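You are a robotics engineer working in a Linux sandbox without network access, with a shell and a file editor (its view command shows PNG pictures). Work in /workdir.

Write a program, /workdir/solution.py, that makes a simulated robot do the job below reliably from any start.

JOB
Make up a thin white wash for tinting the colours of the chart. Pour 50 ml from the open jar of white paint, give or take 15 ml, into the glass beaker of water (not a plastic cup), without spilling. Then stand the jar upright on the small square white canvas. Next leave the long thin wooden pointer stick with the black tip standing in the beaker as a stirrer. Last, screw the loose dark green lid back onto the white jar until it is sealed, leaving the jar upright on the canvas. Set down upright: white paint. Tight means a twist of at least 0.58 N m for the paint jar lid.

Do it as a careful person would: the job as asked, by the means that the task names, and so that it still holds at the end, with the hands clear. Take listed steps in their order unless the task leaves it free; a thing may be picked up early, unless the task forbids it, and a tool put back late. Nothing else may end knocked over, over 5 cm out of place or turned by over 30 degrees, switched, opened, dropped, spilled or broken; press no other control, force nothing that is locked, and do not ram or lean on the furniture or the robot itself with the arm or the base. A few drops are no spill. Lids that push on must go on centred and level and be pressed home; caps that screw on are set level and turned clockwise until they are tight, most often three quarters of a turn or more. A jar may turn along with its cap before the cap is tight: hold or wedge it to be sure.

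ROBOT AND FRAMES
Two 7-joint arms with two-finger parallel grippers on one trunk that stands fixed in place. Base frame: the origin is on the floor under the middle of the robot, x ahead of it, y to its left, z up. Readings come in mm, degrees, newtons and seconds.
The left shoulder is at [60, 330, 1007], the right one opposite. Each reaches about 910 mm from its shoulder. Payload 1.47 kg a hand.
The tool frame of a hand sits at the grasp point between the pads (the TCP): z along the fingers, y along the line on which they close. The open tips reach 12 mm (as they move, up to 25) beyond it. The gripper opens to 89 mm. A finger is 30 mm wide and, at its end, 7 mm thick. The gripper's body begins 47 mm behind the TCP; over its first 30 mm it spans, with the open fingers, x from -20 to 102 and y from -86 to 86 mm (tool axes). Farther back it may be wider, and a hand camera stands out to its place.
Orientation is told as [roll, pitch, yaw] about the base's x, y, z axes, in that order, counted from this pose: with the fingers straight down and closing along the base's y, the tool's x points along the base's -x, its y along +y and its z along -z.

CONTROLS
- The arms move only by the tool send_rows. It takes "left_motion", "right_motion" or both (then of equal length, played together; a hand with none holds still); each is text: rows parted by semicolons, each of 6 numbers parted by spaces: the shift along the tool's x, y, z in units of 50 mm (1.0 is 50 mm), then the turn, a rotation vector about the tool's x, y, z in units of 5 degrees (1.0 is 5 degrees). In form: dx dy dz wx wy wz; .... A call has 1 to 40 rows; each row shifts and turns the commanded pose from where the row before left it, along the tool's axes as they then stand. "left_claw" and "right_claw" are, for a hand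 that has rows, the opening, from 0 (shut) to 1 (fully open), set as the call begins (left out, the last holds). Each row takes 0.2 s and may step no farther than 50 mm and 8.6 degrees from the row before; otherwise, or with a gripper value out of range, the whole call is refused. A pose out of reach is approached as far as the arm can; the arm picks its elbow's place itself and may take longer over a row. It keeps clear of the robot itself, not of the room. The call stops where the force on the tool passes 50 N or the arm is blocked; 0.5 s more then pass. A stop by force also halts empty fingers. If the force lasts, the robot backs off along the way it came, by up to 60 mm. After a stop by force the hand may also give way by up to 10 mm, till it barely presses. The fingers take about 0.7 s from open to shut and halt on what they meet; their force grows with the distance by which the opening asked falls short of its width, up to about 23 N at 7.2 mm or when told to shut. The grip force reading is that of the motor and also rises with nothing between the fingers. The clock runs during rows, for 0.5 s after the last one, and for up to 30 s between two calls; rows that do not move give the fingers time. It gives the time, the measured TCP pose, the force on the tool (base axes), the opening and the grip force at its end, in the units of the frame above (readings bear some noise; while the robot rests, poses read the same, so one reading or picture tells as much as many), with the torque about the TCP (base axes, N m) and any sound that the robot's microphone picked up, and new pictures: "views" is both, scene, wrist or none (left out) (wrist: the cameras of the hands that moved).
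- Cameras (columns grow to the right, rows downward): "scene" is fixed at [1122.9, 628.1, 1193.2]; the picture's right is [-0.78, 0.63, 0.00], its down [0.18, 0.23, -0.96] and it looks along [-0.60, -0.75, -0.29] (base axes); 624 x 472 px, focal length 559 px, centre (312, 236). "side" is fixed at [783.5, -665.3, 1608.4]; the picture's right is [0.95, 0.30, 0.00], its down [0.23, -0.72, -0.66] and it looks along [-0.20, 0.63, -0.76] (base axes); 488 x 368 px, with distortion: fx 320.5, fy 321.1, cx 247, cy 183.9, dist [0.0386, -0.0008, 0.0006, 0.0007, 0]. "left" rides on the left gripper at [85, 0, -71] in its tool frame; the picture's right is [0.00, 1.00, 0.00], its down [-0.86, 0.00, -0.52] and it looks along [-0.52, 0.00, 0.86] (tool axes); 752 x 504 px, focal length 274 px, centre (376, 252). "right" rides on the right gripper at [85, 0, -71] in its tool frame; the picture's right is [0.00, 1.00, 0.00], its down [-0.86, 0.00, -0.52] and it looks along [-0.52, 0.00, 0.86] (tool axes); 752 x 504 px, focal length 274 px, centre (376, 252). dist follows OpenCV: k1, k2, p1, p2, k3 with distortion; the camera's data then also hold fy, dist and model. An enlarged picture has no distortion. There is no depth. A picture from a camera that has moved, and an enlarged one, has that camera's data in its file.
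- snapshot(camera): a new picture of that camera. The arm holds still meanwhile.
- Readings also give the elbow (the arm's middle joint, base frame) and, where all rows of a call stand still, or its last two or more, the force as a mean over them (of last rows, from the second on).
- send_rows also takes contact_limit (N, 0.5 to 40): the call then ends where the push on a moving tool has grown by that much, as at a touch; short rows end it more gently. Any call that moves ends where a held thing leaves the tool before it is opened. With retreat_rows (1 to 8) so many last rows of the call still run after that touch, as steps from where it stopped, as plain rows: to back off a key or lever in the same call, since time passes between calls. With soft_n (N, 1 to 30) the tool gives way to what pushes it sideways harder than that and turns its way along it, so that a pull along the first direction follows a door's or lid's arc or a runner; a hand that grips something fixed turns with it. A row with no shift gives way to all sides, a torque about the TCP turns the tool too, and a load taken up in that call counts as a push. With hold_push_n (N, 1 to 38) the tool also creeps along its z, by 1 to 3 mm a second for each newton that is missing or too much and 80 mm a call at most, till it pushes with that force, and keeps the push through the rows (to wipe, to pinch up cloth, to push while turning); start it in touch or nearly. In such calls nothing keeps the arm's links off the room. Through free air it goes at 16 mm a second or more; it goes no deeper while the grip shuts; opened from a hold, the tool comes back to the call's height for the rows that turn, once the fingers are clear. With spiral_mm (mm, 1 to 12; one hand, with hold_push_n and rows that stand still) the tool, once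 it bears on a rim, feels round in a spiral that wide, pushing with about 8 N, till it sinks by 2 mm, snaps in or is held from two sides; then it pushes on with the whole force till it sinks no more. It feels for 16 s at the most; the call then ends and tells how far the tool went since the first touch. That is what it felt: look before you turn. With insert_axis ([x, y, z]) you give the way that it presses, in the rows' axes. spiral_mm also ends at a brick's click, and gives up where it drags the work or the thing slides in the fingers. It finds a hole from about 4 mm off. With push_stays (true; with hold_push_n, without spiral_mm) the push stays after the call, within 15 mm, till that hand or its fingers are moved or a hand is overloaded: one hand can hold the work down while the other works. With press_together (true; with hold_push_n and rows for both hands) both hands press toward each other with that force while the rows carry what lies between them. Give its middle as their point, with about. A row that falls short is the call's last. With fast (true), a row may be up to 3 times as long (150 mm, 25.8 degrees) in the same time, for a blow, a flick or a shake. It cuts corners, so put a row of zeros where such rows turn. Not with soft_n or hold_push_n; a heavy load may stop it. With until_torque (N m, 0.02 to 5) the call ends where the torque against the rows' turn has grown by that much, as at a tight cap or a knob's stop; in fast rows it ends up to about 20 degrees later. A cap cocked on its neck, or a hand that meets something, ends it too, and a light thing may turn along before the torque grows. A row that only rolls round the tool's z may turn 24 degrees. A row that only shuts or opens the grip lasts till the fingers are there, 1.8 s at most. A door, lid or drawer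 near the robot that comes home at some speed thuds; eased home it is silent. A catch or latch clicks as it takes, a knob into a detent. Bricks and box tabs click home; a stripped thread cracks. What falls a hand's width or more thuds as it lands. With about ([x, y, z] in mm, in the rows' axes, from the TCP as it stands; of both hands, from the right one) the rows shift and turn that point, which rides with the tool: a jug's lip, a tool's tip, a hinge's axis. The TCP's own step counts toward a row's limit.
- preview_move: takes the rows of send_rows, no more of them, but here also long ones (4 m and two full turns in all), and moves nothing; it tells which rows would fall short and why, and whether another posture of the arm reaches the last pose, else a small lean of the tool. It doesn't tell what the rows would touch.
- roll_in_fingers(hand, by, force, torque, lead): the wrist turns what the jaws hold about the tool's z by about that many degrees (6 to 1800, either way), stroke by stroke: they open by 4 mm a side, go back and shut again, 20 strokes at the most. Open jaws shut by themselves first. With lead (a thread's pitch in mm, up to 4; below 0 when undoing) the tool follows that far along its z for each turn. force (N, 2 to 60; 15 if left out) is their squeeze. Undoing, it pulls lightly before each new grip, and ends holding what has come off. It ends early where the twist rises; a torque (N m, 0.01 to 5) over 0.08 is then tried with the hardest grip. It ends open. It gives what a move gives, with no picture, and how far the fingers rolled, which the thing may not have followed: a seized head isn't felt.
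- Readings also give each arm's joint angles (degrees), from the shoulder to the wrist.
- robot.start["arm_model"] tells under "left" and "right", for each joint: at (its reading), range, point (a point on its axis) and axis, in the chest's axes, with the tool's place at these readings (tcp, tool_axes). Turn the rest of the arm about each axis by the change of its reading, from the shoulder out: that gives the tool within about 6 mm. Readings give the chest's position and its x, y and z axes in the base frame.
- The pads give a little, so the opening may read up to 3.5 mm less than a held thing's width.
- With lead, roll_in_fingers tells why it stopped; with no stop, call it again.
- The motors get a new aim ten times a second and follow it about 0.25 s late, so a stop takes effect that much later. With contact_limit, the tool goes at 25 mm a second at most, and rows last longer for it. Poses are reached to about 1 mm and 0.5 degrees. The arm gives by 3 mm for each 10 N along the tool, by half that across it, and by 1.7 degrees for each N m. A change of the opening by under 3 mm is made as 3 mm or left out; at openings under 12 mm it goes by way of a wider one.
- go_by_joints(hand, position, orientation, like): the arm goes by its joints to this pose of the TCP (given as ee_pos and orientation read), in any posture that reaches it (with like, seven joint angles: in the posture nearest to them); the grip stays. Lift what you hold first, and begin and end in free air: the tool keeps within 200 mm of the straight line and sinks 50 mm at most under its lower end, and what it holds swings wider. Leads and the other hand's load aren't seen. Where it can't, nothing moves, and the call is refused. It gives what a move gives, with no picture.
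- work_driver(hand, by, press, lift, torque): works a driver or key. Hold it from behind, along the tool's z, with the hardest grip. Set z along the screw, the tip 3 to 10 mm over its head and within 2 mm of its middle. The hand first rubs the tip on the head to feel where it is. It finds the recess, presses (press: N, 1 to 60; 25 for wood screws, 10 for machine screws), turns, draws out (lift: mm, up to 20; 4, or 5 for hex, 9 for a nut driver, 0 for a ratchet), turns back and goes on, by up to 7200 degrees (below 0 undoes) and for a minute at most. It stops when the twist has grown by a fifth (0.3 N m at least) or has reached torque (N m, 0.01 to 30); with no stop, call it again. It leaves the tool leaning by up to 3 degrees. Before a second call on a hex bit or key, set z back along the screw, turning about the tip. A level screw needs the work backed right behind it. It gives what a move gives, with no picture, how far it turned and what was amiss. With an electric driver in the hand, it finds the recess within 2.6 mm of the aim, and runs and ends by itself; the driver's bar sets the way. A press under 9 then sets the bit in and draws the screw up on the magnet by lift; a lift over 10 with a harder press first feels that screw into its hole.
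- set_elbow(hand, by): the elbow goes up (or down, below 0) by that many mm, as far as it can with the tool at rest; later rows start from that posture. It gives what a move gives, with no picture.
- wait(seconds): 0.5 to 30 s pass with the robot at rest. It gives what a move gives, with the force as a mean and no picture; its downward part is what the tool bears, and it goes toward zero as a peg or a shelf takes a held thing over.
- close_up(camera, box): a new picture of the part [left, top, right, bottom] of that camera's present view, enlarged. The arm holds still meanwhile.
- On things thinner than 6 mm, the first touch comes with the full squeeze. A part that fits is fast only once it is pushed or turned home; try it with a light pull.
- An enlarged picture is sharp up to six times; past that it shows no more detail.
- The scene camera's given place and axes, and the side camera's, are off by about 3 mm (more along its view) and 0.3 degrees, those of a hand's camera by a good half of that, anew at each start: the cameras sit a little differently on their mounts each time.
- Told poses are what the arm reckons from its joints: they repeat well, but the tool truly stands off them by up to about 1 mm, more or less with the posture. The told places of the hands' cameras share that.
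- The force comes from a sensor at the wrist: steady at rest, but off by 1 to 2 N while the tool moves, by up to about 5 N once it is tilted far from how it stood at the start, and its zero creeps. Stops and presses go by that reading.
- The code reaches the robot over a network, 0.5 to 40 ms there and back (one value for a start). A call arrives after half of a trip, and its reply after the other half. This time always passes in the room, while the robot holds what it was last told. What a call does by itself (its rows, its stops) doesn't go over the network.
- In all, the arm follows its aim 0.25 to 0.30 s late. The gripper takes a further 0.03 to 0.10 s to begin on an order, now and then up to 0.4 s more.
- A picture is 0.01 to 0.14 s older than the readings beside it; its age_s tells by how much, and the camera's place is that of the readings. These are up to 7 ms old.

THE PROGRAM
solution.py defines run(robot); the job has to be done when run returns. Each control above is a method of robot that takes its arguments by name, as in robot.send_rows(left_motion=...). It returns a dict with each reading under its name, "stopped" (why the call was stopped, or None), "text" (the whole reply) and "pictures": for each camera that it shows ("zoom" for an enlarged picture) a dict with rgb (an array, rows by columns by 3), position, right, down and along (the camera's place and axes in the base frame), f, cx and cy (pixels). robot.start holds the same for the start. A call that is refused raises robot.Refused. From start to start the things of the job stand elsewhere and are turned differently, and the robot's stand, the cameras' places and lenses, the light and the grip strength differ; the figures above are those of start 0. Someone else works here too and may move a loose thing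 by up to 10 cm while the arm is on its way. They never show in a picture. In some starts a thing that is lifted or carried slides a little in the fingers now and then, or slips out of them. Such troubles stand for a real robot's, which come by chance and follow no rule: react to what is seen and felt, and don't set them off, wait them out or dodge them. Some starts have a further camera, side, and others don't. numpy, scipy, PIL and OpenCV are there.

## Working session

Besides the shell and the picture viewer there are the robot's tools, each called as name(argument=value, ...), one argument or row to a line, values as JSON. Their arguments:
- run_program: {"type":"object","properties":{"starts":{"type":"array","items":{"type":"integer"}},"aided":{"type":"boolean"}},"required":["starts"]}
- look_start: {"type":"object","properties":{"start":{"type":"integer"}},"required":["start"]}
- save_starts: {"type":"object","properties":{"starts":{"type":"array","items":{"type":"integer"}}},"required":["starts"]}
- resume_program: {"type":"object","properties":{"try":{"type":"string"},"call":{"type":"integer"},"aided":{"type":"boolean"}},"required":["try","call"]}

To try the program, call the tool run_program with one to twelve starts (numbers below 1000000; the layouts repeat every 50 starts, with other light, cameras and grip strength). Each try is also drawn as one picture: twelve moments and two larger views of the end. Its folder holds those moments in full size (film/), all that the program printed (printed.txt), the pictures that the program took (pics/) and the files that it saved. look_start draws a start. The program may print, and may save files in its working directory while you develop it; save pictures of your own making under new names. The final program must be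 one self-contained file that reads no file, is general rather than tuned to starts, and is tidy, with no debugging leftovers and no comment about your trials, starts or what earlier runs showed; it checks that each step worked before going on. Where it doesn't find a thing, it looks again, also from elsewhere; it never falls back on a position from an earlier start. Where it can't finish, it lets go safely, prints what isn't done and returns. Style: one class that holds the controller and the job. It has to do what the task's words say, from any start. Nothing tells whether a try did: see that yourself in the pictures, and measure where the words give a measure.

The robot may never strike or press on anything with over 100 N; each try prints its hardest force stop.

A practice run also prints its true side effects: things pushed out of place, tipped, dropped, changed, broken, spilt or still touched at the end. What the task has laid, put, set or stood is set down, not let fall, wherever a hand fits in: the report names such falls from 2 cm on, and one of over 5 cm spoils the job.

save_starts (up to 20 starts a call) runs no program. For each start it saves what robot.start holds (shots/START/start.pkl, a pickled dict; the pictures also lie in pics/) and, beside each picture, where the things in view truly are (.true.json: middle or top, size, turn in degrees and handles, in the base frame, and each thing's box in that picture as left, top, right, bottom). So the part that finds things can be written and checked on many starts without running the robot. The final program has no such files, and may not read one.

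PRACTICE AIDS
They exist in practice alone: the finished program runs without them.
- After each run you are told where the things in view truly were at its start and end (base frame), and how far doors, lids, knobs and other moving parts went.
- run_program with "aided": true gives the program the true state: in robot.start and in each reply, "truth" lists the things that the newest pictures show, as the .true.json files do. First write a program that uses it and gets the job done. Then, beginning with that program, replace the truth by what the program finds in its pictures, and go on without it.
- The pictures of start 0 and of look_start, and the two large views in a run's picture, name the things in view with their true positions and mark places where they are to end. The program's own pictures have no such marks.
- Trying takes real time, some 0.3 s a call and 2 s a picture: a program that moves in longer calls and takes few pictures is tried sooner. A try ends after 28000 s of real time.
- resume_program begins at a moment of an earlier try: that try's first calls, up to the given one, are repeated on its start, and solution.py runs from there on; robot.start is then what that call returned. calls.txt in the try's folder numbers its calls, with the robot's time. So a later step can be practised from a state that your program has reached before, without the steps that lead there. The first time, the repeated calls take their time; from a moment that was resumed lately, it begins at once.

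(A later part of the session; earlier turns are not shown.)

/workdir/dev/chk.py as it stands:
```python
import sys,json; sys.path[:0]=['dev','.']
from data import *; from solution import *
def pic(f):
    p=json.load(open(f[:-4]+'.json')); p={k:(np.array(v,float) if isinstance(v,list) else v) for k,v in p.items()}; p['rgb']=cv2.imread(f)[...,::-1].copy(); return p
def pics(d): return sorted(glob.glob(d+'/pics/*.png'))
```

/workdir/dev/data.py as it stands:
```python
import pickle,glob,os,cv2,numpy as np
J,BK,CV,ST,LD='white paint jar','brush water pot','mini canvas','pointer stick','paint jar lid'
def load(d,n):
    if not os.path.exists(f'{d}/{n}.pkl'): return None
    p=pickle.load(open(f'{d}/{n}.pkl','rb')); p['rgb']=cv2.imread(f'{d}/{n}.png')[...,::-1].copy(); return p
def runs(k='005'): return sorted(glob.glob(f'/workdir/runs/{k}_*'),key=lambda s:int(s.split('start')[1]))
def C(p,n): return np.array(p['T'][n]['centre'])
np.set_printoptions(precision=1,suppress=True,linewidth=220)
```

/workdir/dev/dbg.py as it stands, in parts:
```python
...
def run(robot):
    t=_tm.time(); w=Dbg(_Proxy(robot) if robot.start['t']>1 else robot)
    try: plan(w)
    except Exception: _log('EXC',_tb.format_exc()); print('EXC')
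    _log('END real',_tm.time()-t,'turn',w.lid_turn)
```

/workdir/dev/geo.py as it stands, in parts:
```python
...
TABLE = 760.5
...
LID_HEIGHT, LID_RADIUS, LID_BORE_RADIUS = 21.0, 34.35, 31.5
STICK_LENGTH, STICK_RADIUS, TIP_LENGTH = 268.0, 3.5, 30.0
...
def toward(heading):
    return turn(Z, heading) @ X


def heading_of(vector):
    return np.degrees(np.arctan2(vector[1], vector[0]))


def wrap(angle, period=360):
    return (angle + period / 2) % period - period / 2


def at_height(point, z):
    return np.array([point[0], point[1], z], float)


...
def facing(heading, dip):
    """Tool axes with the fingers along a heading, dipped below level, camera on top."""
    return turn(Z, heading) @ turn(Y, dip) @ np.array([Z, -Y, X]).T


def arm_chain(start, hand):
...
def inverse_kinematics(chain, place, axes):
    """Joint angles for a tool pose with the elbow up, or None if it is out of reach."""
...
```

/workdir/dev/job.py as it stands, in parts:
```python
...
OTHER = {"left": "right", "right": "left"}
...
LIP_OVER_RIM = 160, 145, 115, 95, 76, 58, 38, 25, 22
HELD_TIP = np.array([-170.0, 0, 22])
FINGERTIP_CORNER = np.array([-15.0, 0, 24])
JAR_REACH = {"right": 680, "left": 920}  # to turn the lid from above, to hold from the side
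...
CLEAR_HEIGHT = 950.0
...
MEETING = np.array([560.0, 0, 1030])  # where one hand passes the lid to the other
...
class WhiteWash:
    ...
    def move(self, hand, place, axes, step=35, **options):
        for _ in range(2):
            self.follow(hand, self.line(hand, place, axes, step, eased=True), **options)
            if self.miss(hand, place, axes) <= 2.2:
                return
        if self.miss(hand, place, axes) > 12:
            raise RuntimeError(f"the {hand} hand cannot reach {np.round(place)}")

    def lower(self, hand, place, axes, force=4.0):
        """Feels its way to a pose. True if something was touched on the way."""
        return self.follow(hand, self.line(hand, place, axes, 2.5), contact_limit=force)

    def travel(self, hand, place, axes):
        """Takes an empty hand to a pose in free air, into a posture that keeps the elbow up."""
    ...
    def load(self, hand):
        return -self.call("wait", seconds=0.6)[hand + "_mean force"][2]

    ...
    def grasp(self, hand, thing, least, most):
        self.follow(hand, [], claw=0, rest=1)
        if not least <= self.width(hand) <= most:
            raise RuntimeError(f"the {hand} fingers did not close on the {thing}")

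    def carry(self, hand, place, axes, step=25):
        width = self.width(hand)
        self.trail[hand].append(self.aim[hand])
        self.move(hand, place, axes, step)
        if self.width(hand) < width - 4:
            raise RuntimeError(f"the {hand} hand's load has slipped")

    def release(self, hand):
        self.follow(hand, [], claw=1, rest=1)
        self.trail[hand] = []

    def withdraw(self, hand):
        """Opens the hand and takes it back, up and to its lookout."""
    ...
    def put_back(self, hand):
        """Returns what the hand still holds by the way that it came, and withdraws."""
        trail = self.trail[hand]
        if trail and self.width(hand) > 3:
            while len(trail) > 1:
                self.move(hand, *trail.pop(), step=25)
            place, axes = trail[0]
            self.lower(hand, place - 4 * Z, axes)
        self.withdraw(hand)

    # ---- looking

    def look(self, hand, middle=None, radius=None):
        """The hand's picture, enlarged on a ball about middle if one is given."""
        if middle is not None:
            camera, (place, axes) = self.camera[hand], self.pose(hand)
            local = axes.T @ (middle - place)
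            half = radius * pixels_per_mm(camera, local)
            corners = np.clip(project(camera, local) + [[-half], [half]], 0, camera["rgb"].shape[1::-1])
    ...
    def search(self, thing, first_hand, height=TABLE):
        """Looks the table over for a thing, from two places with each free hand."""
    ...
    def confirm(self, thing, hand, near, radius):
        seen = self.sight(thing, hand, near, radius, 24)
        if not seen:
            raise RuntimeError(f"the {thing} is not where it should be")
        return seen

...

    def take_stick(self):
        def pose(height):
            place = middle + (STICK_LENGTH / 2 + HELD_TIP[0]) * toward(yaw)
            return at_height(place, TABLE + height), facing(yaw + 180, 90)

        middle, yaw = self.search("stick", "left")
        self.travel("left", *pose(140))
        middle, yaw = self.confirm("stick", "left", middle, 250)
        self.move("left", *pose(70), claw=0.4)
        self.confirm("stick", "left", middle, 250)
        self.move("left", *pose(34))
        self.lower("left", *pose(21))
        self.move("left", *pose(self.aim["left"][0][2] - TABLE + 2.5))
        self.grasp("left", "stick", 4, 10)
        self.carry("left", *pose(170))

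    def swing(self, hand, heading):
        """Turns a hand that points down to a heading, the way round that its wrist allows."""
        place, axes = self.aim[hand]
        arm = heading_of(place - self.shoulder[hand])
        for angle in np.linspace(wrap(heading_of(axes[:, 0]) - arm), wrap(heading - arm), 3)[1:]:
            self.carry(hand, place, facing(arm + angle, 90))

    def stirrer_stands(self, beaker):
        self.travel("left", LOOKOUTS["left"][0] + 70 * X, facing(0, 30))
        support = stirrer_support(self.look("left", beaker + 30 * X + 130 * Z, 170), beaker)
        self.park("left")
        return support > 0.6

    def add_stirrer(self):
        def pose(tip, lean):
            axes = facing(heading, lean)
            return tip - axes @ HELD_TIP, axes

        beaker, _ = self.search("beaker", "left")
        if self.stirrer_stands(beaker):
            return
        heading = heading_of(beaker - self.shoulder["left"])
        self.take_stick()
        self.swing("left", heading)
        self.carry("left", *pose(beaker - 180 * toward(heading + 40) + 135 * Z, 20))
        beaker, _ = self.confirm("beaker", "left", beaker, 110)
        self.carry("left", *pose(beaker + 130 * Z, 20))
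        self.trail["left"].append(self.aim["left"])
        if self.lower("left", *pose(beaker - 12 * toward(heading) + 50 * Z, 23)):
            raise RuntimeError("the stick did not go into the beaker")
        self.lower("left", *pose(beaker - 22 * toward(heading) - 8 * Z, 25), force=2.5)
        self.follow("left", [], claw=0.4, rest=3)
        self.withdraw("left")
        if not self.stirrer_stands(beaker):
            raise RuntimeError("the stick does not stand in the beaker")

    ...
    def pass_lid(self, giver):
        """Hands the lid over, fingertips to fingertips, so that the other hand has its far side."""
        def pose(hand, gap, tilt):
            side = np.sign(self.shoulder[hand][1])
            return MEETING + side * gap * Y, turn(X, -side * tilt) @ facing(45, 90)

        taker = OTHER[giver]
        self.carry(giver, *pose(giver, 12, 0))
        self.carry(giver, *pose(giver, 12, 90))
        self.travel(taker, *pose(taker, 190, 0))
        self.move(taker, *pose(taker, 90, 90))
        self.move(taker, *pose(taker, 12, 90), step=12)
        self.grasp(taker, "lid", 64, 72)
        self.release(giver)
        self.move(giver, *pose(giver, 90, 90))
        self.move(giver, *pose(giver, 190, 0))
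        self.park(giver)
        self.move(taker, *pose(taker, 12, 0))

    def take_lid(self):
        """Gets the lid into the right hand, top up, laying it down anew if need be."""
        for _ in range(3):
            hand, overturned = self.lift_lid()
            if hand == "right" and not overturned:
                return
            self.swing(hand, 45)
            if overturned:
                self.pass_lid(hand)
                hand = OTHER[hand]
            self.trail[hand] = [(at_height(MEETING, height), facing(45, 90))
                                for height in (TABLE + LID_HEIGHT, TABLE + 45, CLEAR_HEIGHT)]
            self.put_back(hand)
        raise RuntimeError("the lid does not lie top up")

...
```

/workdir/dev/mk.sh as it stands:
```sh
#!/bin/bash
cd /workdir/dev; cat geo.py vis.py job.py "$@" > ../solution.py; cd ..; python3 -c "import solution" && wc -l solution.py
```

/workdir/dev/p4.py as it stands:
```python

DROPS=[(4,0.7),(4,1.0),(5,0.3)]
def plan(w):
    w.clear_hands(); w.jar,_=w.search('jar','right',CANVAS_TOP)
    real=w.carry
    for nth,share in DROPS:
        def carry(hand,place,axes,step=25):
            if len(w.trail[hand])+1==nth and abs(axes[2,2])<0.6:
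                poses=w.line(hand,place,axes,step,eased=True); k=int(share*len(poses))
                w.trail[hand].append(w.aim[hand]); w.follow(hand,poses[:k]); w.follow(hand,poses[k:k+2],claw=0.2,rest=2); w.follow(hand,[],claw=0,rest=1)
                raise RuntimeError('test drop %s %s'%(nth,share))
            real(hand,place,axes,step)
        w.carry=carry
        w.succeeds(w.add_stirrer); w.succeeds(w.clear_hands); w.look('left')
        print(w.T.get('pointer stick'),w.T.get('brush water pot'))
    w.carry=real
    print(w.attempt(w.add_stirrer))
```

resume_program(
  try="017_start45",
  call=88,
  aided=true,
)

```text
start 45: the program ran to its end; ended at 224 s after 116 calls; force stops 0; side effects: pointer was dropped, not set down; picture: runs/018_start45/film.png
truly, at the start (base frame, mm): white paint jar middle [670.0, -50.0, 824.0], turned -90.0 degrees; brush water pot middle [764.0, 297.0, 809.0], turned -137.0 degrees; mini canvas middle [705.0, -166.0, 768.0], turned 88.0 degrees; pointer stick middle [606.0, 94.0, 765.0], turned 8.0 degrees; paint jar lid middle [540.0, -150.0, 771.0], turned -90.0 degrees; masking tape strip middle [486.0, 25.0, 761.0], turned -90.0 degrees; masking tape strip middle [511.0, 25.0, 761.0], turned -90.0 degrees
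truly, at the end (base frame, mm): white paint jar middle [704.0, -165.0, 839.0], turned -119.0 degrees; brush water pot middle [764.0, 297.0, 809.0], turned -137.0 degrees; mini canvas middle [705.0, -166.0, 768.0], turned 88.0 degrees; pointer stick middle [763.0, 125.0, 765.0], turned 151.0 degrees; pencil middle [520.0, -380.0, 764.0], turned -84.0 degrees; eraser middle [565.0, -370.0, 766.0], turned -102.0 degrees; taped chart of green mixes middle [584.0, 191.0, 761.0], turned -90.0 degrees; paint jar lid middle [540.0, -150.0, 771.0], turned -90.0 degrees; masking tape strip middle [486.0, 25.0, 761.0], turned -90.0 degrees; masking tape strip middle [511.0, 25.0, 761.0], turned -90.0 degrees; masking tape strip middle [536.0, 25.0, 761.0], turned -90.0 degrees; masking tape strip middle [561.0, 25.0, 761.0], turned -90.0 degrees; long tape strip middle [654.0, 80.0, 761.0], turned -90.0 degrees; masking tape strip middle [586.0, 25.0, 761.0], turned -90.0 degrees; masking tape strip middle [612.0, 25.0, 761.0], turned -90.0 degrees; masking tape strip middle [637.0, 25.0, 761.0], turned -90.0 degrees
truly, parts that move: lemon tube lid turns from 0 (shut) to 150 (open) degrees: -0 at the start, -0 to -0 on the way, -0 at the end; ochre tube lid turns from 0 (shut) to 150 (open) degrees: -0 at the start, -0 to -0 on the way, -0 at the end; magenta tube lid turns from 0 (shut) to 150 (open) degrees: 0 at the start, 0 to 0 on the way, 0 at the end
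add_stirrer: stopped in row 10 (left hand): the held thing left the tool; the commanded pose is now the measured one
([547.0, 118.0, 765.0], 129.0, 0) ([764.0, 297.0, 809.0], -137.0, 0)
add_stirrer: test drop 4 1.0
([763.0, 125.0, 765.0], 151.0, 45) ([764.0, 297.0, 809.0], -137.0, 0)
add_stirrer: it found no way there; nothing moved
([763.0, 125.0, 765.0], 151.0, 45) ([764.0, 297.0, 809.0], -137.0, 0)
add_stirrer: it found no way there; nothing moved
add_stirrer: it found no way there; nothing moved
add_stirrer: it found no way there; nothing moved
add_stirrer: it found no way there; nothing moved
add_stirrer: it found no way there; nothing moved
False
```

```bash
cd /workdir; python3 - <<'E'
s=open('dev/job.py').read()
a=s.index('    def take_stick(self):'); b=s.index('    def stirrer_stands')
s=s[:a]+'''    def has_room(self, place, axes, beaker):
        """True if the left hand, pointing down, gets to this pose clear of the beaker and the jar."""
        offsets = (np.array([beaker, self.jar]) - place) @ axes[:, :2]
        gaps = np.linalg.norm(offsets - np.clip(offsets, *GRIPPER_FOOTPRINT), axis=1)
        farther = place + 12 * toward(heading_of(place - self.shoulder["left"]))
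        return gaps.min() > 45 and inverse_kinematics(self.chain["left"], farther, axes) is not None

    def lift_stick(self, beaker):
        """Lifts the stick near its middle or else by an end. Returns how far from the tip."""
        def pose(height):
            place = middle + (STICK_LENGTH / 2 - grip) * toward(yaw)
            return at_height(place, TABLE + height), facing(heading_of(place - middle), 90)

        middle, yaw = self.search("stick", "left")
        for grip in (STICK_GRIP, 20, STICK_LENGTH - 20):
            if self.has_room(*pose(21), beaker):
                break
        else:
            raise RuntimeError("the hand cannot get at the stick")
        self.travel("left", *pose(140))
        middle, yaw = self.confirm("stick", "left", middle, 250)
        self.move("left", *pose(100), claw=0.4)
        self.confirm("stick", "left", middle, 250)
        self.move("left", *pose(34))
        self.lower("left", *pose(21))
        self.move("left", *pose(self.aim["left"][0][2] - TABLE + 2.5))
        self.grasp("left", "stick", 4, 10)
        self.carry("left", *pose(CLEAR_HEIGHT - TABLE))
        return grip

    def take_stick(self, beaker):
        """Gets the stick into the left hand, laying it down anew if only an end could be had."""
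        for _ in range(2):
            if self.lift_stick(beaker) == STICK_GRIP:
                return
            self.lay_down("left", at_height(MEETING + 200 * Y, TABLE + 24), 90)
        raise RuntimeError("there is no room to take the stick near its middle")

'''+s[b:]
s=s.replace('        self.take_stick()\n','        self.take_stick(beaker)\n')
s=s.replace('''    def release(self, hand):''','''    def swing(self, hand, heading):
        """Turns a hand that points down to a heading, the way round that its wrist allows."""
        place, axes = self.aim[hand]
        arm = heading_of(place - self.shoulder[hand])
        wrist = np.sign(self.shoulder[hand][1]) * self.readings[hand + "_joint angles"][6]
        start = wrist + wrap(heading_of(axes[:, 0]) - arm - wrist)
        for angle in np.linspace(start, wrap(heading - arm), 3)[1:]:
            self.carry(hand, place, facing(arm + angle, 90))

    def release(self, hand):''')
s=s.replace('''        self.withdraw(hand)

    # ---- looking''','''        self.withdraw(hand)

    def lay_down(self, hand, spot, heading):
        """Sets down at a new spot what the hand holds from above, and withdraws."""
        self.swing(hand, heading)
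        self.trail[hand] = [(place, facing(heading, 90))
                            for place in (spot, spot + 24 * Z, at_height(spot, CLEAR_HEIGHT))]
        self.put_back(hand)

    # ---- looking''')
s=s.replace('''            self.swing(hand, 45)
            if overturned:
                self.pass_lid(hand)
                hand = OTHER[hand]
            self.trail[hand] = [(at_height(MEETING, height), facing(45, 90))
                                for height in (TABLE + LID_HEIGHT, TABLE + 45, CLEAR_HEIGHT)]
            self.put_back(hand)
''','''            if overturned:
                self.pass_lid(hand)
                hand = OTHER[hand]
            self.lay_down(hand, at_height(MEETING, TABLE + LID_HEIGHT), 45)
''')
s=s.replace('''        taker = OTHER[giver]
''','''        taker = OTHER[giver]
        self.swing(giver, 45)
''')
s=s.replace('''HELD_TIP = np.array([-170.0, 0, 22])
''','''STICK_GRIP = 170.0  # from the black tip
HELD_TIP = np.array([-STICK_GRIP, 0, 22])
GRIPPER_FOOTPRINT = (-35, -65), (102, 65)  # corners, in the tool frame
''')
open('dev/job.py','w').write(s)
E
grep -h "carry<swing" runs/016_start36/log.txt | cut -c1-140; bash dev/mk.sh; cat > dev/s7.py <<'E'
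exec(open('dev/chk.py').read())
st=pickle.load(open('shots/0/start.pkl','rb')); ch=arm_chain(st,'left')
for r in (420,500,600,650,680,700,720,740):
    print(r,''.join('#' if inverse_kinematics(ch,np.array([60,330,TABLE+21])+r*toward(-20),facing(-20+a,90)) is not None else '.' for a in list(range(-180,-160,2))+list(range(-160,160,20))+list(range(160,181,2))))
E
python3 dev/s7.py
```

```text
140 177.9 move<carry<swing L [624.4, 88.9, 930.6] h-86/d90 j [32, 30, -12, 82, 6, 68, -67] F [-0.4, -0.2, -0.6] [0.01, -0.05, 0.0] w 6.9
141 181.9 move<carry<swing L [623.9, 88.7, 930.5] h-0/d90 j [42, 32, -26, 82, 15, 70, 14] F [-0.1, 0.2, -0.4] [-0.03, -0.01, -0.01] w 6.9
170 234.7 move<carry<swing R [589.3, -149.9, 950.1] h63/d90 j [32, 18, -15, 97, 5, 65, -47] F [0.7, -0.1, -0.2] [0.02, 0.09, 0.01] w 68.1
171 236.4 move<carry<swing R [589.4, -149.7, 949.8] h85/d90 j [29, 18, -12, 97, 4, 65, -69] F [0.3, -0.2, -0.1] [0.03, 0.04, 0.02] w 68.1
1166 solution.py
420 ....#############################....
500 #####################################
600 #####################################
650 #####################################
680 #####################################
700 ..#################################..
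720 ...###############################...
740 .....................................
```

```bash
cd /workdir; sed -i 's/^DROPS=.*/DROPS=[(4,0.9),(4,1.0),(5,0.3),(5,0.5),(5,0.7)]/' dev/p4.py; bash dev/mk.sh dbg.py p4.py
```

```text
1253 solution.py
```

resume_program(
  try="017_start45",
  call=88,
  aided=true,
)

```text
start 45: the program ran to its end; ended at 150 s after 40 calls; force stops 0; side effects: pointer was dropped, not set down; picture: runs/019_start45/film.png
truly, at the start (base frame, mm): white paint jar middle [670.0, -50.0, 824.0], turned -90.0 degrees; brush water pot middle [764.0, 297.0, 809.0], turned -137.0 degrees; mini canvas middle [705.0, -166.0, 768.0], turned 88.0 degrees; pointer stick middle [606.0, 94.0, 765.0], turned 8.0 degrees; paint jar lid middle [540.0, -150.0, 771.0], turned -90.0 degrees; masking tape strip middle [486.0, 25.0, 761.0], turned -90.0 degrees; masking tape strip middle [511.0, 25.0, 761.0], turned -90.0 degrees
truly, at the end (base frame, mm): white paint jar middle [704.0, -165.0, 839.0], turned -119.0 degrees; brush water pot middle [764.0, 297.0, 809.0], turned -137.0 degrees; mini canvas middle [705.0, -166.0, 768.0], turned 88.0 degrees; pointer stick middle [762.0, 132.0, 765.0], turned 144.0 degrees; taped chart of red mixes middle [758.0, 192.0, 761.0], turned -90.0 degrees; taped chart of green mixes middle [584.0, 191.0, 761.0], turned -90.0 degrees; long tape strip middle [654.0, 80.0, 761.0], turned -90.0 degrees; magenta tube lid middle [850.0, 189.0, 790.0], turned to 0.0 degrees (shut 0.0, open 150.0); long tape strip middle [654.0, 30.0, 761.0], turned -90.0 degrees; masking tape strip middle [688.0, 26.0, 761.0], turned -90.0 degrees; masking tape strip middle [662.0, 25.0,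 761.0], turned -90.0 degrees; masking tape strip middle [713.0, 26.0, 761.0], turned -90.0 degrees; masking tape strip middle [637.0, 25.0, 761.0], turned -90.0 degrees; masking tape strip middle [737.0, 26.0, 761.0], turned -90.0 degrees; masking tape strip middle [612.0, 25.0, 761.0], turned -90.0 degrees; ochre tube lid middle [857.0, 270.0, 783.0], turned to -0.0 degrees (shut 0.0, open 150.0)
truly, parts that move: magenta tube lid turns from 0 (shut) to 150 (open) degrees: 0 at the start, 0 to 0 on the way, 0 at the end; ochre tube lid turns from 0 (shut) to 150 (open) degrees: -0 at the start, -0 to -0 on the way, -0 at the end
add_stirrer: test drop 4 0.9
([762.0, 132.0, 765.0], 144.0, 0) ([764.0, 297.0, 809.0], -137.0, 0)
EXC
```

```bash
cd /workdir; tail -32 runs/019_start45/log.txt | cut -c1-200; ls runs/019_start45/im*.png | tail -3
```

```text
           ~~~~~~~~~~~~~~~~^^^^^^^^
  File "solution.py", line 1128, in succeeds
    action()
    ~~~~~~^^
  File "solution.py", line 1218, in logged
    try: action()
         ~~~~~~^^
  File "solution.py", line 935, in add_stirrer
    self.take_stick(beaker)
    ~~~~~~~~~~~~~~~^^^^^^^^
  File "solution.py", line 915, in take_stick
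    if self.lift_stick(beaker) == STICK_GRIP:
       ~~~~~~~~~~~~~~~^^^^^^^^
  File "solution.py", line 902, in lift_stick
    middle, yaw = self.confirm("stick", "left", middle, 250)
                  ~~~~~~~~~~~~^^^^^^^^^^^^^^^^^^^^^^^^^^^^^^
  File "solution.py", line 667, in confirm
    seen = self.sight(thing, hand, near, radius, 24)
  File "solution.py", line 646, in sight
    place, yaw, score = finder(self.look(hand, middle, radius), near, reach)
                               ~~~~~~~~~^^^^^^^^^^^^^^^^^^^^^^
  File "solution.py", line 1212, in look
    p=super().look(hand,*a); p['id']='#%d'%s.n
  File "solution.py", line 639, in look
    return dict(self.call("close_up", camera=hand, box=box)["pictures"]["zoom"])
                ~~~~~~~~~^^^^^^^^^^^^^^^^^^^^^^^^^^^^^^^^^^
  File "solution.py", line 1207, in call
    v=(x['centre'],x['yaw'],x['tilt'])
                   ~^^^^^^^
KeyError: 'yaw'

38 149.9 END real 139.88 turn 0.0
runs/019_start45/im033.png
runs/019_start45/im035.png
runs/019_start45/im036.png
```

```bash
cd /workdir; sed -i "s/v=(x\['centre'\],x\['yaw'\],x\['tilt'\])/v=(x.get('centre'),x.get('yaw'),x.get('tilt'))/" dev/dbg.py; bash dev/mk.sh dbg.py p4.py
```

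```text
1253 solution.py
```

resume_program(
  try="017_start45",
  call=88,
  aided=true,
)

```text
start 45: the program ran to its end; ended at 409 s after 225 calls; force stops 0; side effects: pointer was dropped, not set down; picture: runs/020_start45/film.png
truly, at the start (base frame, mm): white paint jar middle [670.0, -50.0, 824.0], turned -90.0 degrees; brush water pot middle [764.0, 297.0, 809.0], turned -137.0 degrees; mini canvas middle [705.0, -166.0, 768.0], turned 88.0 degrees; pointer stick middle [606.0, 94.0, 765.0], turned 8.0 degrees; paint jar lid middle [540.0, -150.0, 771.0], turned -90.0 degrees; masking tape strip middle [486.0, 25.0, 761.0], turned -90.0 degrees; masking tape strip middle [511.0, 25.0, 761.0], turned -90.0 degrees
truly, at the end (base frame, mm): white paint jar middle [704.0, -165.0, 839.0], turned -119.0 degrees; brush water pot middle [764.0, 297.0, 809.0], turned -137.0 degrees; mini canvas middle [705.0, -166.0, 768.0], turned 88.0 degrees; pointer stick middle [850.0, 232.0, 764.0], turned 177.0 degrees; pencil middle [520.0, -380.0, 764.0], turned -84.0 degrees; eraser middle [565.0, -370.0, 766.0], turned -102.0 degrees; taped chart of green mixes middle [584.0, 191.0, 761.0], turned -90.0 degrees; paint jar lid middle [540.0, -150.0, 771.0], turned -90.0 degrees; masking tape strip middle [487.0, 24.0, 761.0], turned -90.0 degrees; masking tape strip middle [511.0, 24.0, 761.0], turned -90.0 degrees; masking tape strip middle [537.0, 24.0, 761.0], turned -90.0 degrees; masking tape strip middle [562.0, 24.0, 761.0], turned -90.0 degrees; long tape strip middle [654.0, 79.0, 761.0], turned -90.0 degrees; masking tape strip middle [587.0, 24.0, 761.0], turned -90.0 degrees; masking tape strip middle [612.0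, 24.0, 761.0], turned -90.0 degrees; masking tape strip middle [638.0, 24.0, 761.0], turned -90.0 degrees
truly, parts that move: magenta tube lid turns from 0 (shut) to 150 (open) degrees: 0 at the start, 0 to 0 on the way, 0 at the end; ochre tube lid turns from 0 (shut) to 150 (open) degrees: -0 at the start, -0 to -0 on the way, -0 at the end; lemon tube lid turns from 0 (shut) to 150 (open) degrees: -0 at the start, -0 to -0 on the way, -0 at the end
add_stirrer: test drop 4 0.9
([764.0, 125.0, 765.0], 138.0, 45) ([764.0, 297.0, 809.0], -137.0, 0)
add_stirrer: test drop 4 1.0
([759.0, 121.0, 765.0], 151.0, 90) ([764.0, 297.0, 809.0], -137.0, 0)
add_stirrer: test drop 5 0.3
([796.0, 260.0, 779.0], -152.0, 34) ([764.0, 297.0, 809.0], -137.0, 0)
add_stirrer: test drop 5 0.5
([850.0, 232.0, 764.0], 177.0, 45) ([764.0, 297.0, 809.0], -137.0, 0)
add_stirrer: the hand cannot get at the stick
([850.0, 232.0, 764.0], 177.0, 45) ([764.0, 297.0, 809.0], -137.0, 0)
add_stirrer: the hand cannot get at the stick
add_stirrer: the hand cannot get at the stick
add_stirrer: the hand cannot get at the stick
add_stirrer: the hand cannot get at the stick
add_stirrer: the hand cannot get at the stick
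False
```

```bash
cd /workdir; grep -n "find_stick\|TROUBLE\|grasp<lift\|lower<lift\|lower<put" runs/020_start45/log.txt | sed -E 's/, /,/g' | cut -c1-170 | head -60
```

```text
18:10 105.9   SEE find_stick ('#10',[700.0,240.0,760.5],200) -> ([606.7,94.0,764.5],7.5,0.87) 1.2s
19:11 105.9   SEE find_stick ('#11',[606.7,94.0,764.5],70) -> ([607.2,94.0,764.5],7.75,0.87) 0.2s
21:13 111.6   SEE find_stick ('#13',[607.2,94.0,764.5],24) -> ([606.7,94.0,764.5],8.0,1.0) 0.1s
23:15 113.0   SEE find_stick ('#15',[606.7,94.0,764.5],24) -> ([606.7,94.0,764.5],7.75,1.0) 0.1s
25:17 116.3 lower<lift_stick<take_stick L [571.2,88.5,786.1] h-172/d90 j [24,32,1,105,-1,43,-146] F [-0.7,0.7,0.5] [-0.06,-0.09,0.01] w 35.6
28:19 118.2 grasp<lift_stick<take_stick L [570.7,89.9,788.1] h-172/d90 j [24,31,1,105,-1,43,-146] F [-0.6,0.2,-0.2] [-0.03,-0.08,0.0] w 6.8
36:25 133.8 TROUBLE RuntimeError('test drop 4 0.9') 3
48:35 145.7   SEE find_stick ('#35',[700.0,240.0,760.5],200) -> ([765.0,120.1,764.5],137.25,1.0) 1.2s
49:36 145.7   SEE find_stick ('#36',[765.0,120.1,764.5],70) -> ([765.0,119.6,764.5],137.5,1.0) 0.2s
53:38 150.3   SEE find_stick ('#38',[765.0,119.6,764.5],24) -> ([766.5,120.3,764.5],137.5,1.0) 0.1s
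55:40 151.8   SEE find_stick ('#40',[766.5,120.3,764.5],24) -> ([765.1,121.5,764.5],137.5,1.0) 0.1s
57:42 155.3 lower<lift_stick<take_stick L [682.8,197.1,786.1] h137/d90 j [14,44,-2,83,2,53,148] F [-0.8,0.1,0.7] [-0.02,-0.08,0.0] w 35.6
60:44 157.2 grasp<lift_stick<take_stick L [681.5,197.4,788.6] h138/d89 j [13,44,-2,84,2,52,148] F [-0.6,0.1,-0.2] [-0.02,-0.11,0.02] w 6.8
66:50 169.8 lower<put_back<lay_down L [559.8,199.8,788.5] h90/d89 j [9,24,6,118,-3,38,107] F [-0.6,0.1,0.8] [-0.11,-0.12,0.02] w 6.8
73:55 176.5   SEE find_stick ('#55',[700.0,240.0,760.5],200) -> ([560.5,89.5,764.5],89.5,0.94) 1.2s
74:56 176.5   SEE find_stick ('#56',[560.5,89.5,764.5],70) -> ([560.0,89.0,764.5],89.5,1.0) 0.2s
76:58 180.5   SEE find_stick ('#58',[560.0,89.0,764.5],24) -> ([560.0,91.0,764.5],90.0,0.96) 0.2s
78:60 182.1   SEE find_stick ('#60',[560.0,91.0,764.5],24) -> ([561.5,91.5,764.5],90.75,0.97) 0.2s
80:62 185.6 lower<lift_stick<take_stick L [560.0,55.2,786.2] h-90/d90 j [28,32,1,104,-1,44,-60] F [-0.8,0.1,0.6] [-0.01,-0.09,0.01] w 35.6
83:64 187.4 grasp<lift_stick<take_stick L [559.3,54.6,788.3] h-90/d90 j [28,32,1,104,0,44,-61] F [-0.9,0.2,-0.5] [-0.03,-0.14,0.01] w 6.8
91:70 200.3 TROUBLE RuntimeError('test drop 4 1.0') 3
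103:80 212.4   SEE find_stick ('#80',[700.0,240.0,760.5],200) -> ([760.5,117.0,764.5],151.0,1.0) 0.9s
104:81 212.4   SEE find_stick ('#81',[760.5,117.0,764.5],70) -> ([761.0,116.5,764.5],151.0,1.0) 0.4s
106:83 217.2   SEE find_stick ('#83',[761.0,116.5,764.5],24) -> ([761.5,117.1,764.5],151.0,1.0) 0.1s
108:85 218.8   SEE find_stick ('#85',[761.5,117.1,764.5],24) -> ([761.5,117.6,764.5],151.25,1.0) 0.1s
110:87 222.1 lower<lift_stick<take_stick L [662.0,172.2,785.9] h151/d90 j [16,42,-2,88,1,50,165] F [-0.8,0.0,0.5] [-0.02,-0.13,0.01] w 35.6
113:89 223.8 grasp<lift_stick<take_stick L [661.7,172.6,788.0] h151/d90 j [16,41,-2,88,2,50,164] F [-0.8,0.2,-0.2] [-0.03,-0.11,0.01] w 6.8
119:95 237.4 lower<put_back<lay_down L [559.8,199.6,787.4] h90/d90 j [8,24,7,118,-4,39,107] F [-0.8,0.0,0.6] [-0.07,-0.12,0.02] w 6.8
126:100 244.3   SEE find_stick ('#100',[700.0,240.0,760.5],200) -> ([558.0,88.5,764.5],89.75,0.92) 0.9s
127:101 244.3   SEE find_stick ('#101',[558.0,88.5,764.5],70) -> ([559.5,87.5,764.5],89.0,0.97) 0.2s
129:103 248.1   SEE find_stick ('#103',[559.5,87.5,764.5],24) -> ([559.0,89.5,764.5],90.0,0.95) 0.2s
131:105 249.7   SEE find_stick ('#105',[559.0,89.5,764.5],24) -> ([560.0,90.0,764.5],90.0,0.96) 0.1s
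133:107 253.0 lower<lift_stick<take_stick L [558.9,53.4,786.1] h-90/d90 j [28,32,1,104,-1,44,-61] F [-0.5,0.2,0.0] [-0.03,-0.09,0.01] w 35.6
136:109 254.9 grasp<lift_stick<take_stick L [558.9,53.6,788.1] h-90/d90 j [28,32,1,104,-1,44,-61] F [-0.8,0.2,-0.7] [-0.04,-0.11,0.0] w 6.8
147:117 269.4 TROUBLE RuntimeError('test drop 5 0.3') 3
159:127 282.0   SEE find_stick ('#127',[700.0,240.0,760.5],200) -> ([806.8,257.7,764.5],-153.25,0.81) 0.9s
160:128 282.0   SEE find_stick ('#128',[806.8,257.7,764.5],70) -> ([796.3,256.6,764.5],-153.5,0.84) 0.2s
162:130 287.3   SEE find_stick ('#130',[796.3,256.6,764.5],24) -> ([790.4,257.5,764.5],-152.0,0.9) 0.1s
164:132 288.8   SEE find_stick ('#132',[790.4,257.5,764.5],24) -> ([802.5,263.5,764.5],-151.5,0.82) 0.1s
166:134 292.1 lower<lift_stick<take_stick L [689.6,204.1,786.0] h-152/d90 j [10,45,2,81,-2,53,-140] F [-0.9,0.0,-0.1] [0.02,-0.09,0.01] w 35.3
169:136 294.0 grasp<lift_stick<take_stick L [689.8,203.8,788.0] h-152/d90 j [10,45,2,81,-2,53,-140] F [-0.7,0.0,-0.9] [0.0,-0.12,0.0] w 7.2
175:142 313.9 lower<put_back<lay_down L [560.6,199.6,786.1] h90/d90 j [48,29,-35,116,25,42,88] F [-0.9,-0.4,0.0] [0.07,-0.15,0.0] w 7.2
182:147 320.8   SEE find_stick ('#147',[700.0,240.0,760.5],200) -> ([559.5,74.5,764.5],89.25,0.86) 0.9s
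183:148 320.8   SEE find_stick ('#148',[559.5,74.5,764.5],70) -> ([560.0,74.5,764.5],89.5,0.98) 0.1s
185:150 324.3   SEE find_stick ('#150',[560.0,74.5,764.5],24) -> ([559.5,81.0,764.5],90.25,0.93) 0.1s
187:152 325.8   SEE find_stick ('#152',[559.5,81.0,764.5],24) -> ([560.0,81.0,764.5],90.25,0.94) 0.1s
189:154 329.2 lower<lift_stick<take_stick L [560.1,44.8,786.4] h-90/d90 j [29,33,1,102,-1,45,-59] F [-1.1,0.0,0.1] [0.01,-0.16,0.01] w 35.3
192:156 331.0 grasp<lift_stick<take_stick L [558.8,45.4,788.2] h-90/d90 j [28,33,1,103,-1,44,-60] F [-0.9,-0.1,-0.6] [0.01,-0.14,0.0] w 6.8
203:164 346.1 TROUBLE RuntimeError('test drop 5 0.5') 3
215:174 358.5   SEE find_stick ('#174',[700.0,240.0,760.5],200) -> ([853.6,228.2,764.5],177.75,0.76) 1.0s
216:175 358.5   SEE find_stick ('#175',[853.6,228.2,764.5],70) -> ([850.6,228.9,764.5],177.0,1.0) 0.2s
217:175 358.5 TROUBLE RuntimeError('the hand cannot get at the stick') 4
227:184 368.1   SEE find_stick ('#184',[700.0,240.0,760.5],200) -> ([807.6,231.1,764.5],-5.25,0.57) 1.1s
228:185 368.1   SEE find_stick ('#185',[807.6,231.1,764.5],70) -> ([849.6,228.8,764.5],177.25,1.0) 0.2s
229:185 368.1 TROUBLE RuntimeError('the hand cannot get at the stick') 4
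239:193 377.9   SEE find_stick ('#193',[700.0,240.0,760.5],200) -> ([867.1,227.7,764.5],177.75,0.63) 0.6s
240:194 377.9   SEE find_stick ('#194',[867.1,227.7,764.5],70) -> ([850.6,228.9,764.5],177.25,1.0) 0.1s
241:194 377.9 TROUBLE RuntimeError('the hand cannot get at the stick') 4
251:202 386.9   SEE find_stick ('#202',[700.0,240.0,760.5],200) -> ([839.7,230.1,764.5],-1.75,0.66) 0.8s
252:203 386.9   SEE find_stick ('#203',[839.7,230.1,764.5],70) -> ([850.7,229.0,764.5],177.25,1.0) 0.2s
```

View /workdir/runs/020_start45/film.png

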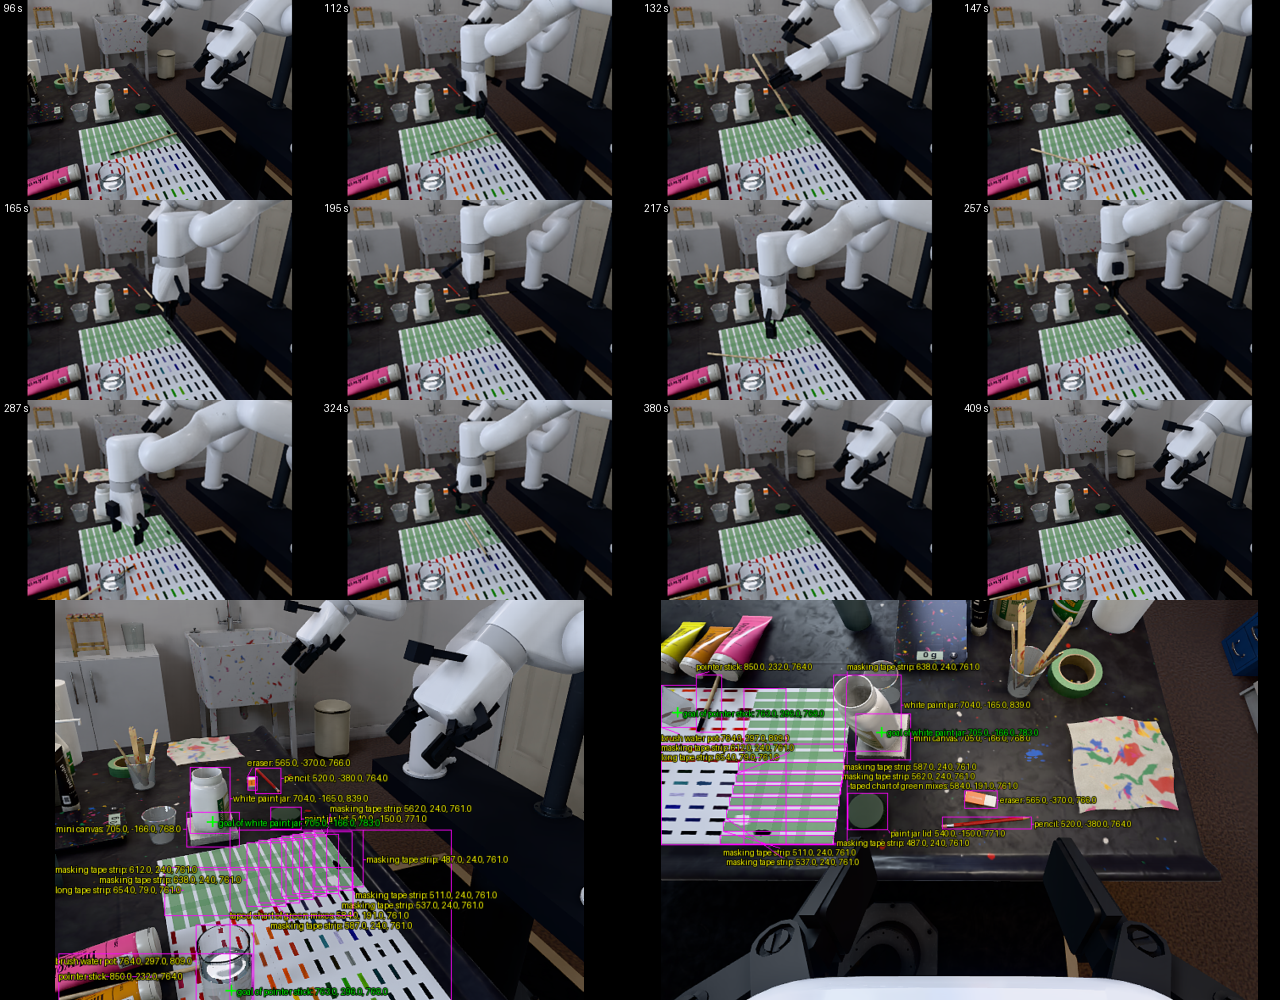

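```bash
cd /workdir; cat > dev/p5.py <<'E'

def plan(w):
    real=lid_is_overturned; n=[0]
    def fake(*a):
        n[0]+=1; r=real(*a); return True if n[0]==1 else r
    globals()['lid_is_overturned']=fake
    w.run()
E
bash dev/mk.sh dbg.py p5.py
```

```text
1243 solution.py
```

run_program(
  starts=[48],
)

```text
start 48: the program ran to its end; ended at 316 s after 217 calls; force stops 0; side effects: none; picture: runs/021_start48/film.png
truly, at the start (base frame, mm): white paint jar middle [670.0, -50.0, 824.0], turned -90.0 degrees; brush water pot middle [742.0, 366.0, 809.0], turned -146.0 degrees; mini canvas middle [747.0, -275.0, 768.0], turned -179.0 degrees; pointer stick middle [606.0, 95.0, 765.0], turned 8.0 degrees; paint jar lid middle [540.0, -150.0, 771.0], turned -90.0 degrees; masking tape strip middle [486.0, 25.0, 761.0], turned -90.0 degrees; masking tape strip middle [511.0, 25.0, 761.0], turned -90.0 degrees; masking tape strip middle [536.0, 25.0, 761.0], turned -90.0 degrees
truly, at the end (base frame, mm): white paint jar middle [739.0, -278.0, 839.0], turned -126.0 degrees; brush water pot middle [742.0, 366.0, 809.0], turned -146.0 degrees; mini canvas middle [747.0, -275.0, 768.0], turned -179.0 degrees; pointer stick middle [782.0, 384.0, 880.0], turned -162.0 degrees; pencil middle [520.0, -380.0, 764.0], turned -84.0 degrees; eraser middle [565.0, -370.0, 766.0], turned -102.0 degrees; taped chart of green mixes middle [584.0, 191.0, 761.0], turned -90.0 degrees; paint jar lid middle [739.0, -278.0, 894.0], turned 21.0 degrees; masking tape strip middle [486.0, 25.0, 761.0], turned -90.0 degrees; masking tape strip middle [511.0, 25.0, 761.0], turned -90.0 degrees; masking tape strip middle [536.0, 25.0, 761.0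], turned -90.0 degrees; masking tape strip middle [561.0, 25.0, 761.0], turned -90.0 degrees; long tape strip middle [654.0, 80.0, 761.0], turned -90.0 degrees; masking tape strip middle [586.0, 25.0, 761.0], turned -90.0 degrees; masking tape strip middle [612.0, 25.0, 761.0], turned -90.0 degrees; masking tape strip middle [637.0, 25.0, 761.0], turned -90.0 degrees
truly, parts that move: lemon tube lid turns from 0 (shut) to 150 (open) degrees: -0 at the start, -0 to -0 on the way, -0 at the end; ochre tube lid turns from 0 (shut) to 150 (open) degrees: -0 at the start, -0 to -0 on the way, -0 at the end; magenta tube lid turns from 0 (shut) to 150 (open) degrees: 0 at the start, 0 to 0 on the way, 0 at the end; paint scale tare button slides from 0 (shut) to 2 (open) mm: -0 at the start, -0 to -0 on the way, -0 at the end; pouring medium pump slides from 0 (shut) to 13 (open) mm: -0 at the start, -0 to -0 on the way, -0 at the end
close_jar: stopped in row 12 (right hand): the held thing left the tool; the commanded pose is now the measured one
Done: about 47 ml poured, the stirrer stands, and the lid took 0.82 N m after 259 degrees.
```

```bash
cd /workdir; grep -n "overturned\|TROUBLE\|STEP\|lower<put\|left the tool" runs/021_start48/log.txt | sed -E 's/, /,/g' | cut -c1-130; grep -B2 "TEXT.*left the tool" runs/021_start48/log.txt | cut -c1-130; bash dev/mk.sh; cp solution.py dev/final_v4.py; python3 -m pyflakes solution.py 2>&1 | head
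```

```text
1:0 0.0 STEP clear_hands state {'water': None,'poured': 0.0,'canvas_home': None,'jar': None,'jar_heading': None,'lid_turn': 0.0}
6:4 9.2 STEP pour_paint state {'water': None,'poured': 0.0,'canvas_home': None,'jar': None,'jar_heading': None,'lid_turn': 0.0}
88:73 75.4 STEP stand_jar state {'water': 41.25,'poured': 47.46,'canvas_home': None,'jar': None,'jar_heading': None,'lid_turn': 0.
95:78 91.5 lower<put_back<stand_jar L [658.9,-49.3,847.2] h0/d24 j [53,59,-4,82,77,-45,-41] F [0.5,1.3,-1.4] [0.0,0.26,-0.12] w 73
96:79 93.4 lower<put_back<stand_jar L [659.5,-49.5,839.3] h0/d24 j [53,60,-4,82,76,-45,-40] F [0.9,1.3,0.2] [0.0,0.26,-0.17] w 73.
129:110 137.0 STEP add_stirrer state {'water': 41.25,'poured': 47.46,'canvas_home': None,'jar': [737.7,-278.1,776.0],'jar_heading'
163:141 200.6 STEP close_jar state {'water': 41.25,'poured': 47.46,'canvas_home': None,'jar': [737.7,-278.1,776.0],'jar_heading': 
171:149 205.8   SEE lid_is_overturned ('#149',[542.0,-149.2,781.5]) -> False 0.0s
179:156 221.8   TEXT ['heard: thud','stopped in row 12 (right hand): the held thing left the tool; the commanded pose is now the m
180:156 221.8 TROUBLE RuntimeError('stopped in row 12 (right hand): the held thing left the tool; the commanded pose is now the me
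181:156 221.8 STEP clear_hands state {'water': 41.25,'poured': 47.46,'canvas_home': None,'jar': [737.8,-278.0,776.0],'jar_heading'
185:159 225.9 STEP close_jar state {'water': 41.25,'poured': 47.46,'canvas_home': None,'jar': [737.8,-278.0,776.0],'jar_heading': 
193:167 230.8   SEE lid_is_overturned ('#167',[542.5,-149.5,781.5]) -> False 0.0s
244:214 315.1 STEP return_canvas state {'water': 41.25,'poured': 47.46,'canvas_home': None,'jar': [739.0,-277.9,776.0],'jar_headin
155 218.7 grasp<lift_lid<take_lid R [541.9, -149.9, 782.6] h57/d90 j [35, 25, -15, 118, 10, 38, -44] F [-0.3, 0.0, 0.1] [0.0, -0.0
156 221.8 move<carry<lift_lid R [541.9, -149.0, 950.1] h57/d90 j [36, 10, -16, 108, 3, 62, -39] F [-0.4, 0.1, 0.1] [-0.04, -0.04, 
156 221.8   TEXT ['heard: thud', 'stopped in row 12 (right hand): the held thing left the tool; the commanded pose is now the meas
1166 solution.py
python3.13: No module named pyflakes
```

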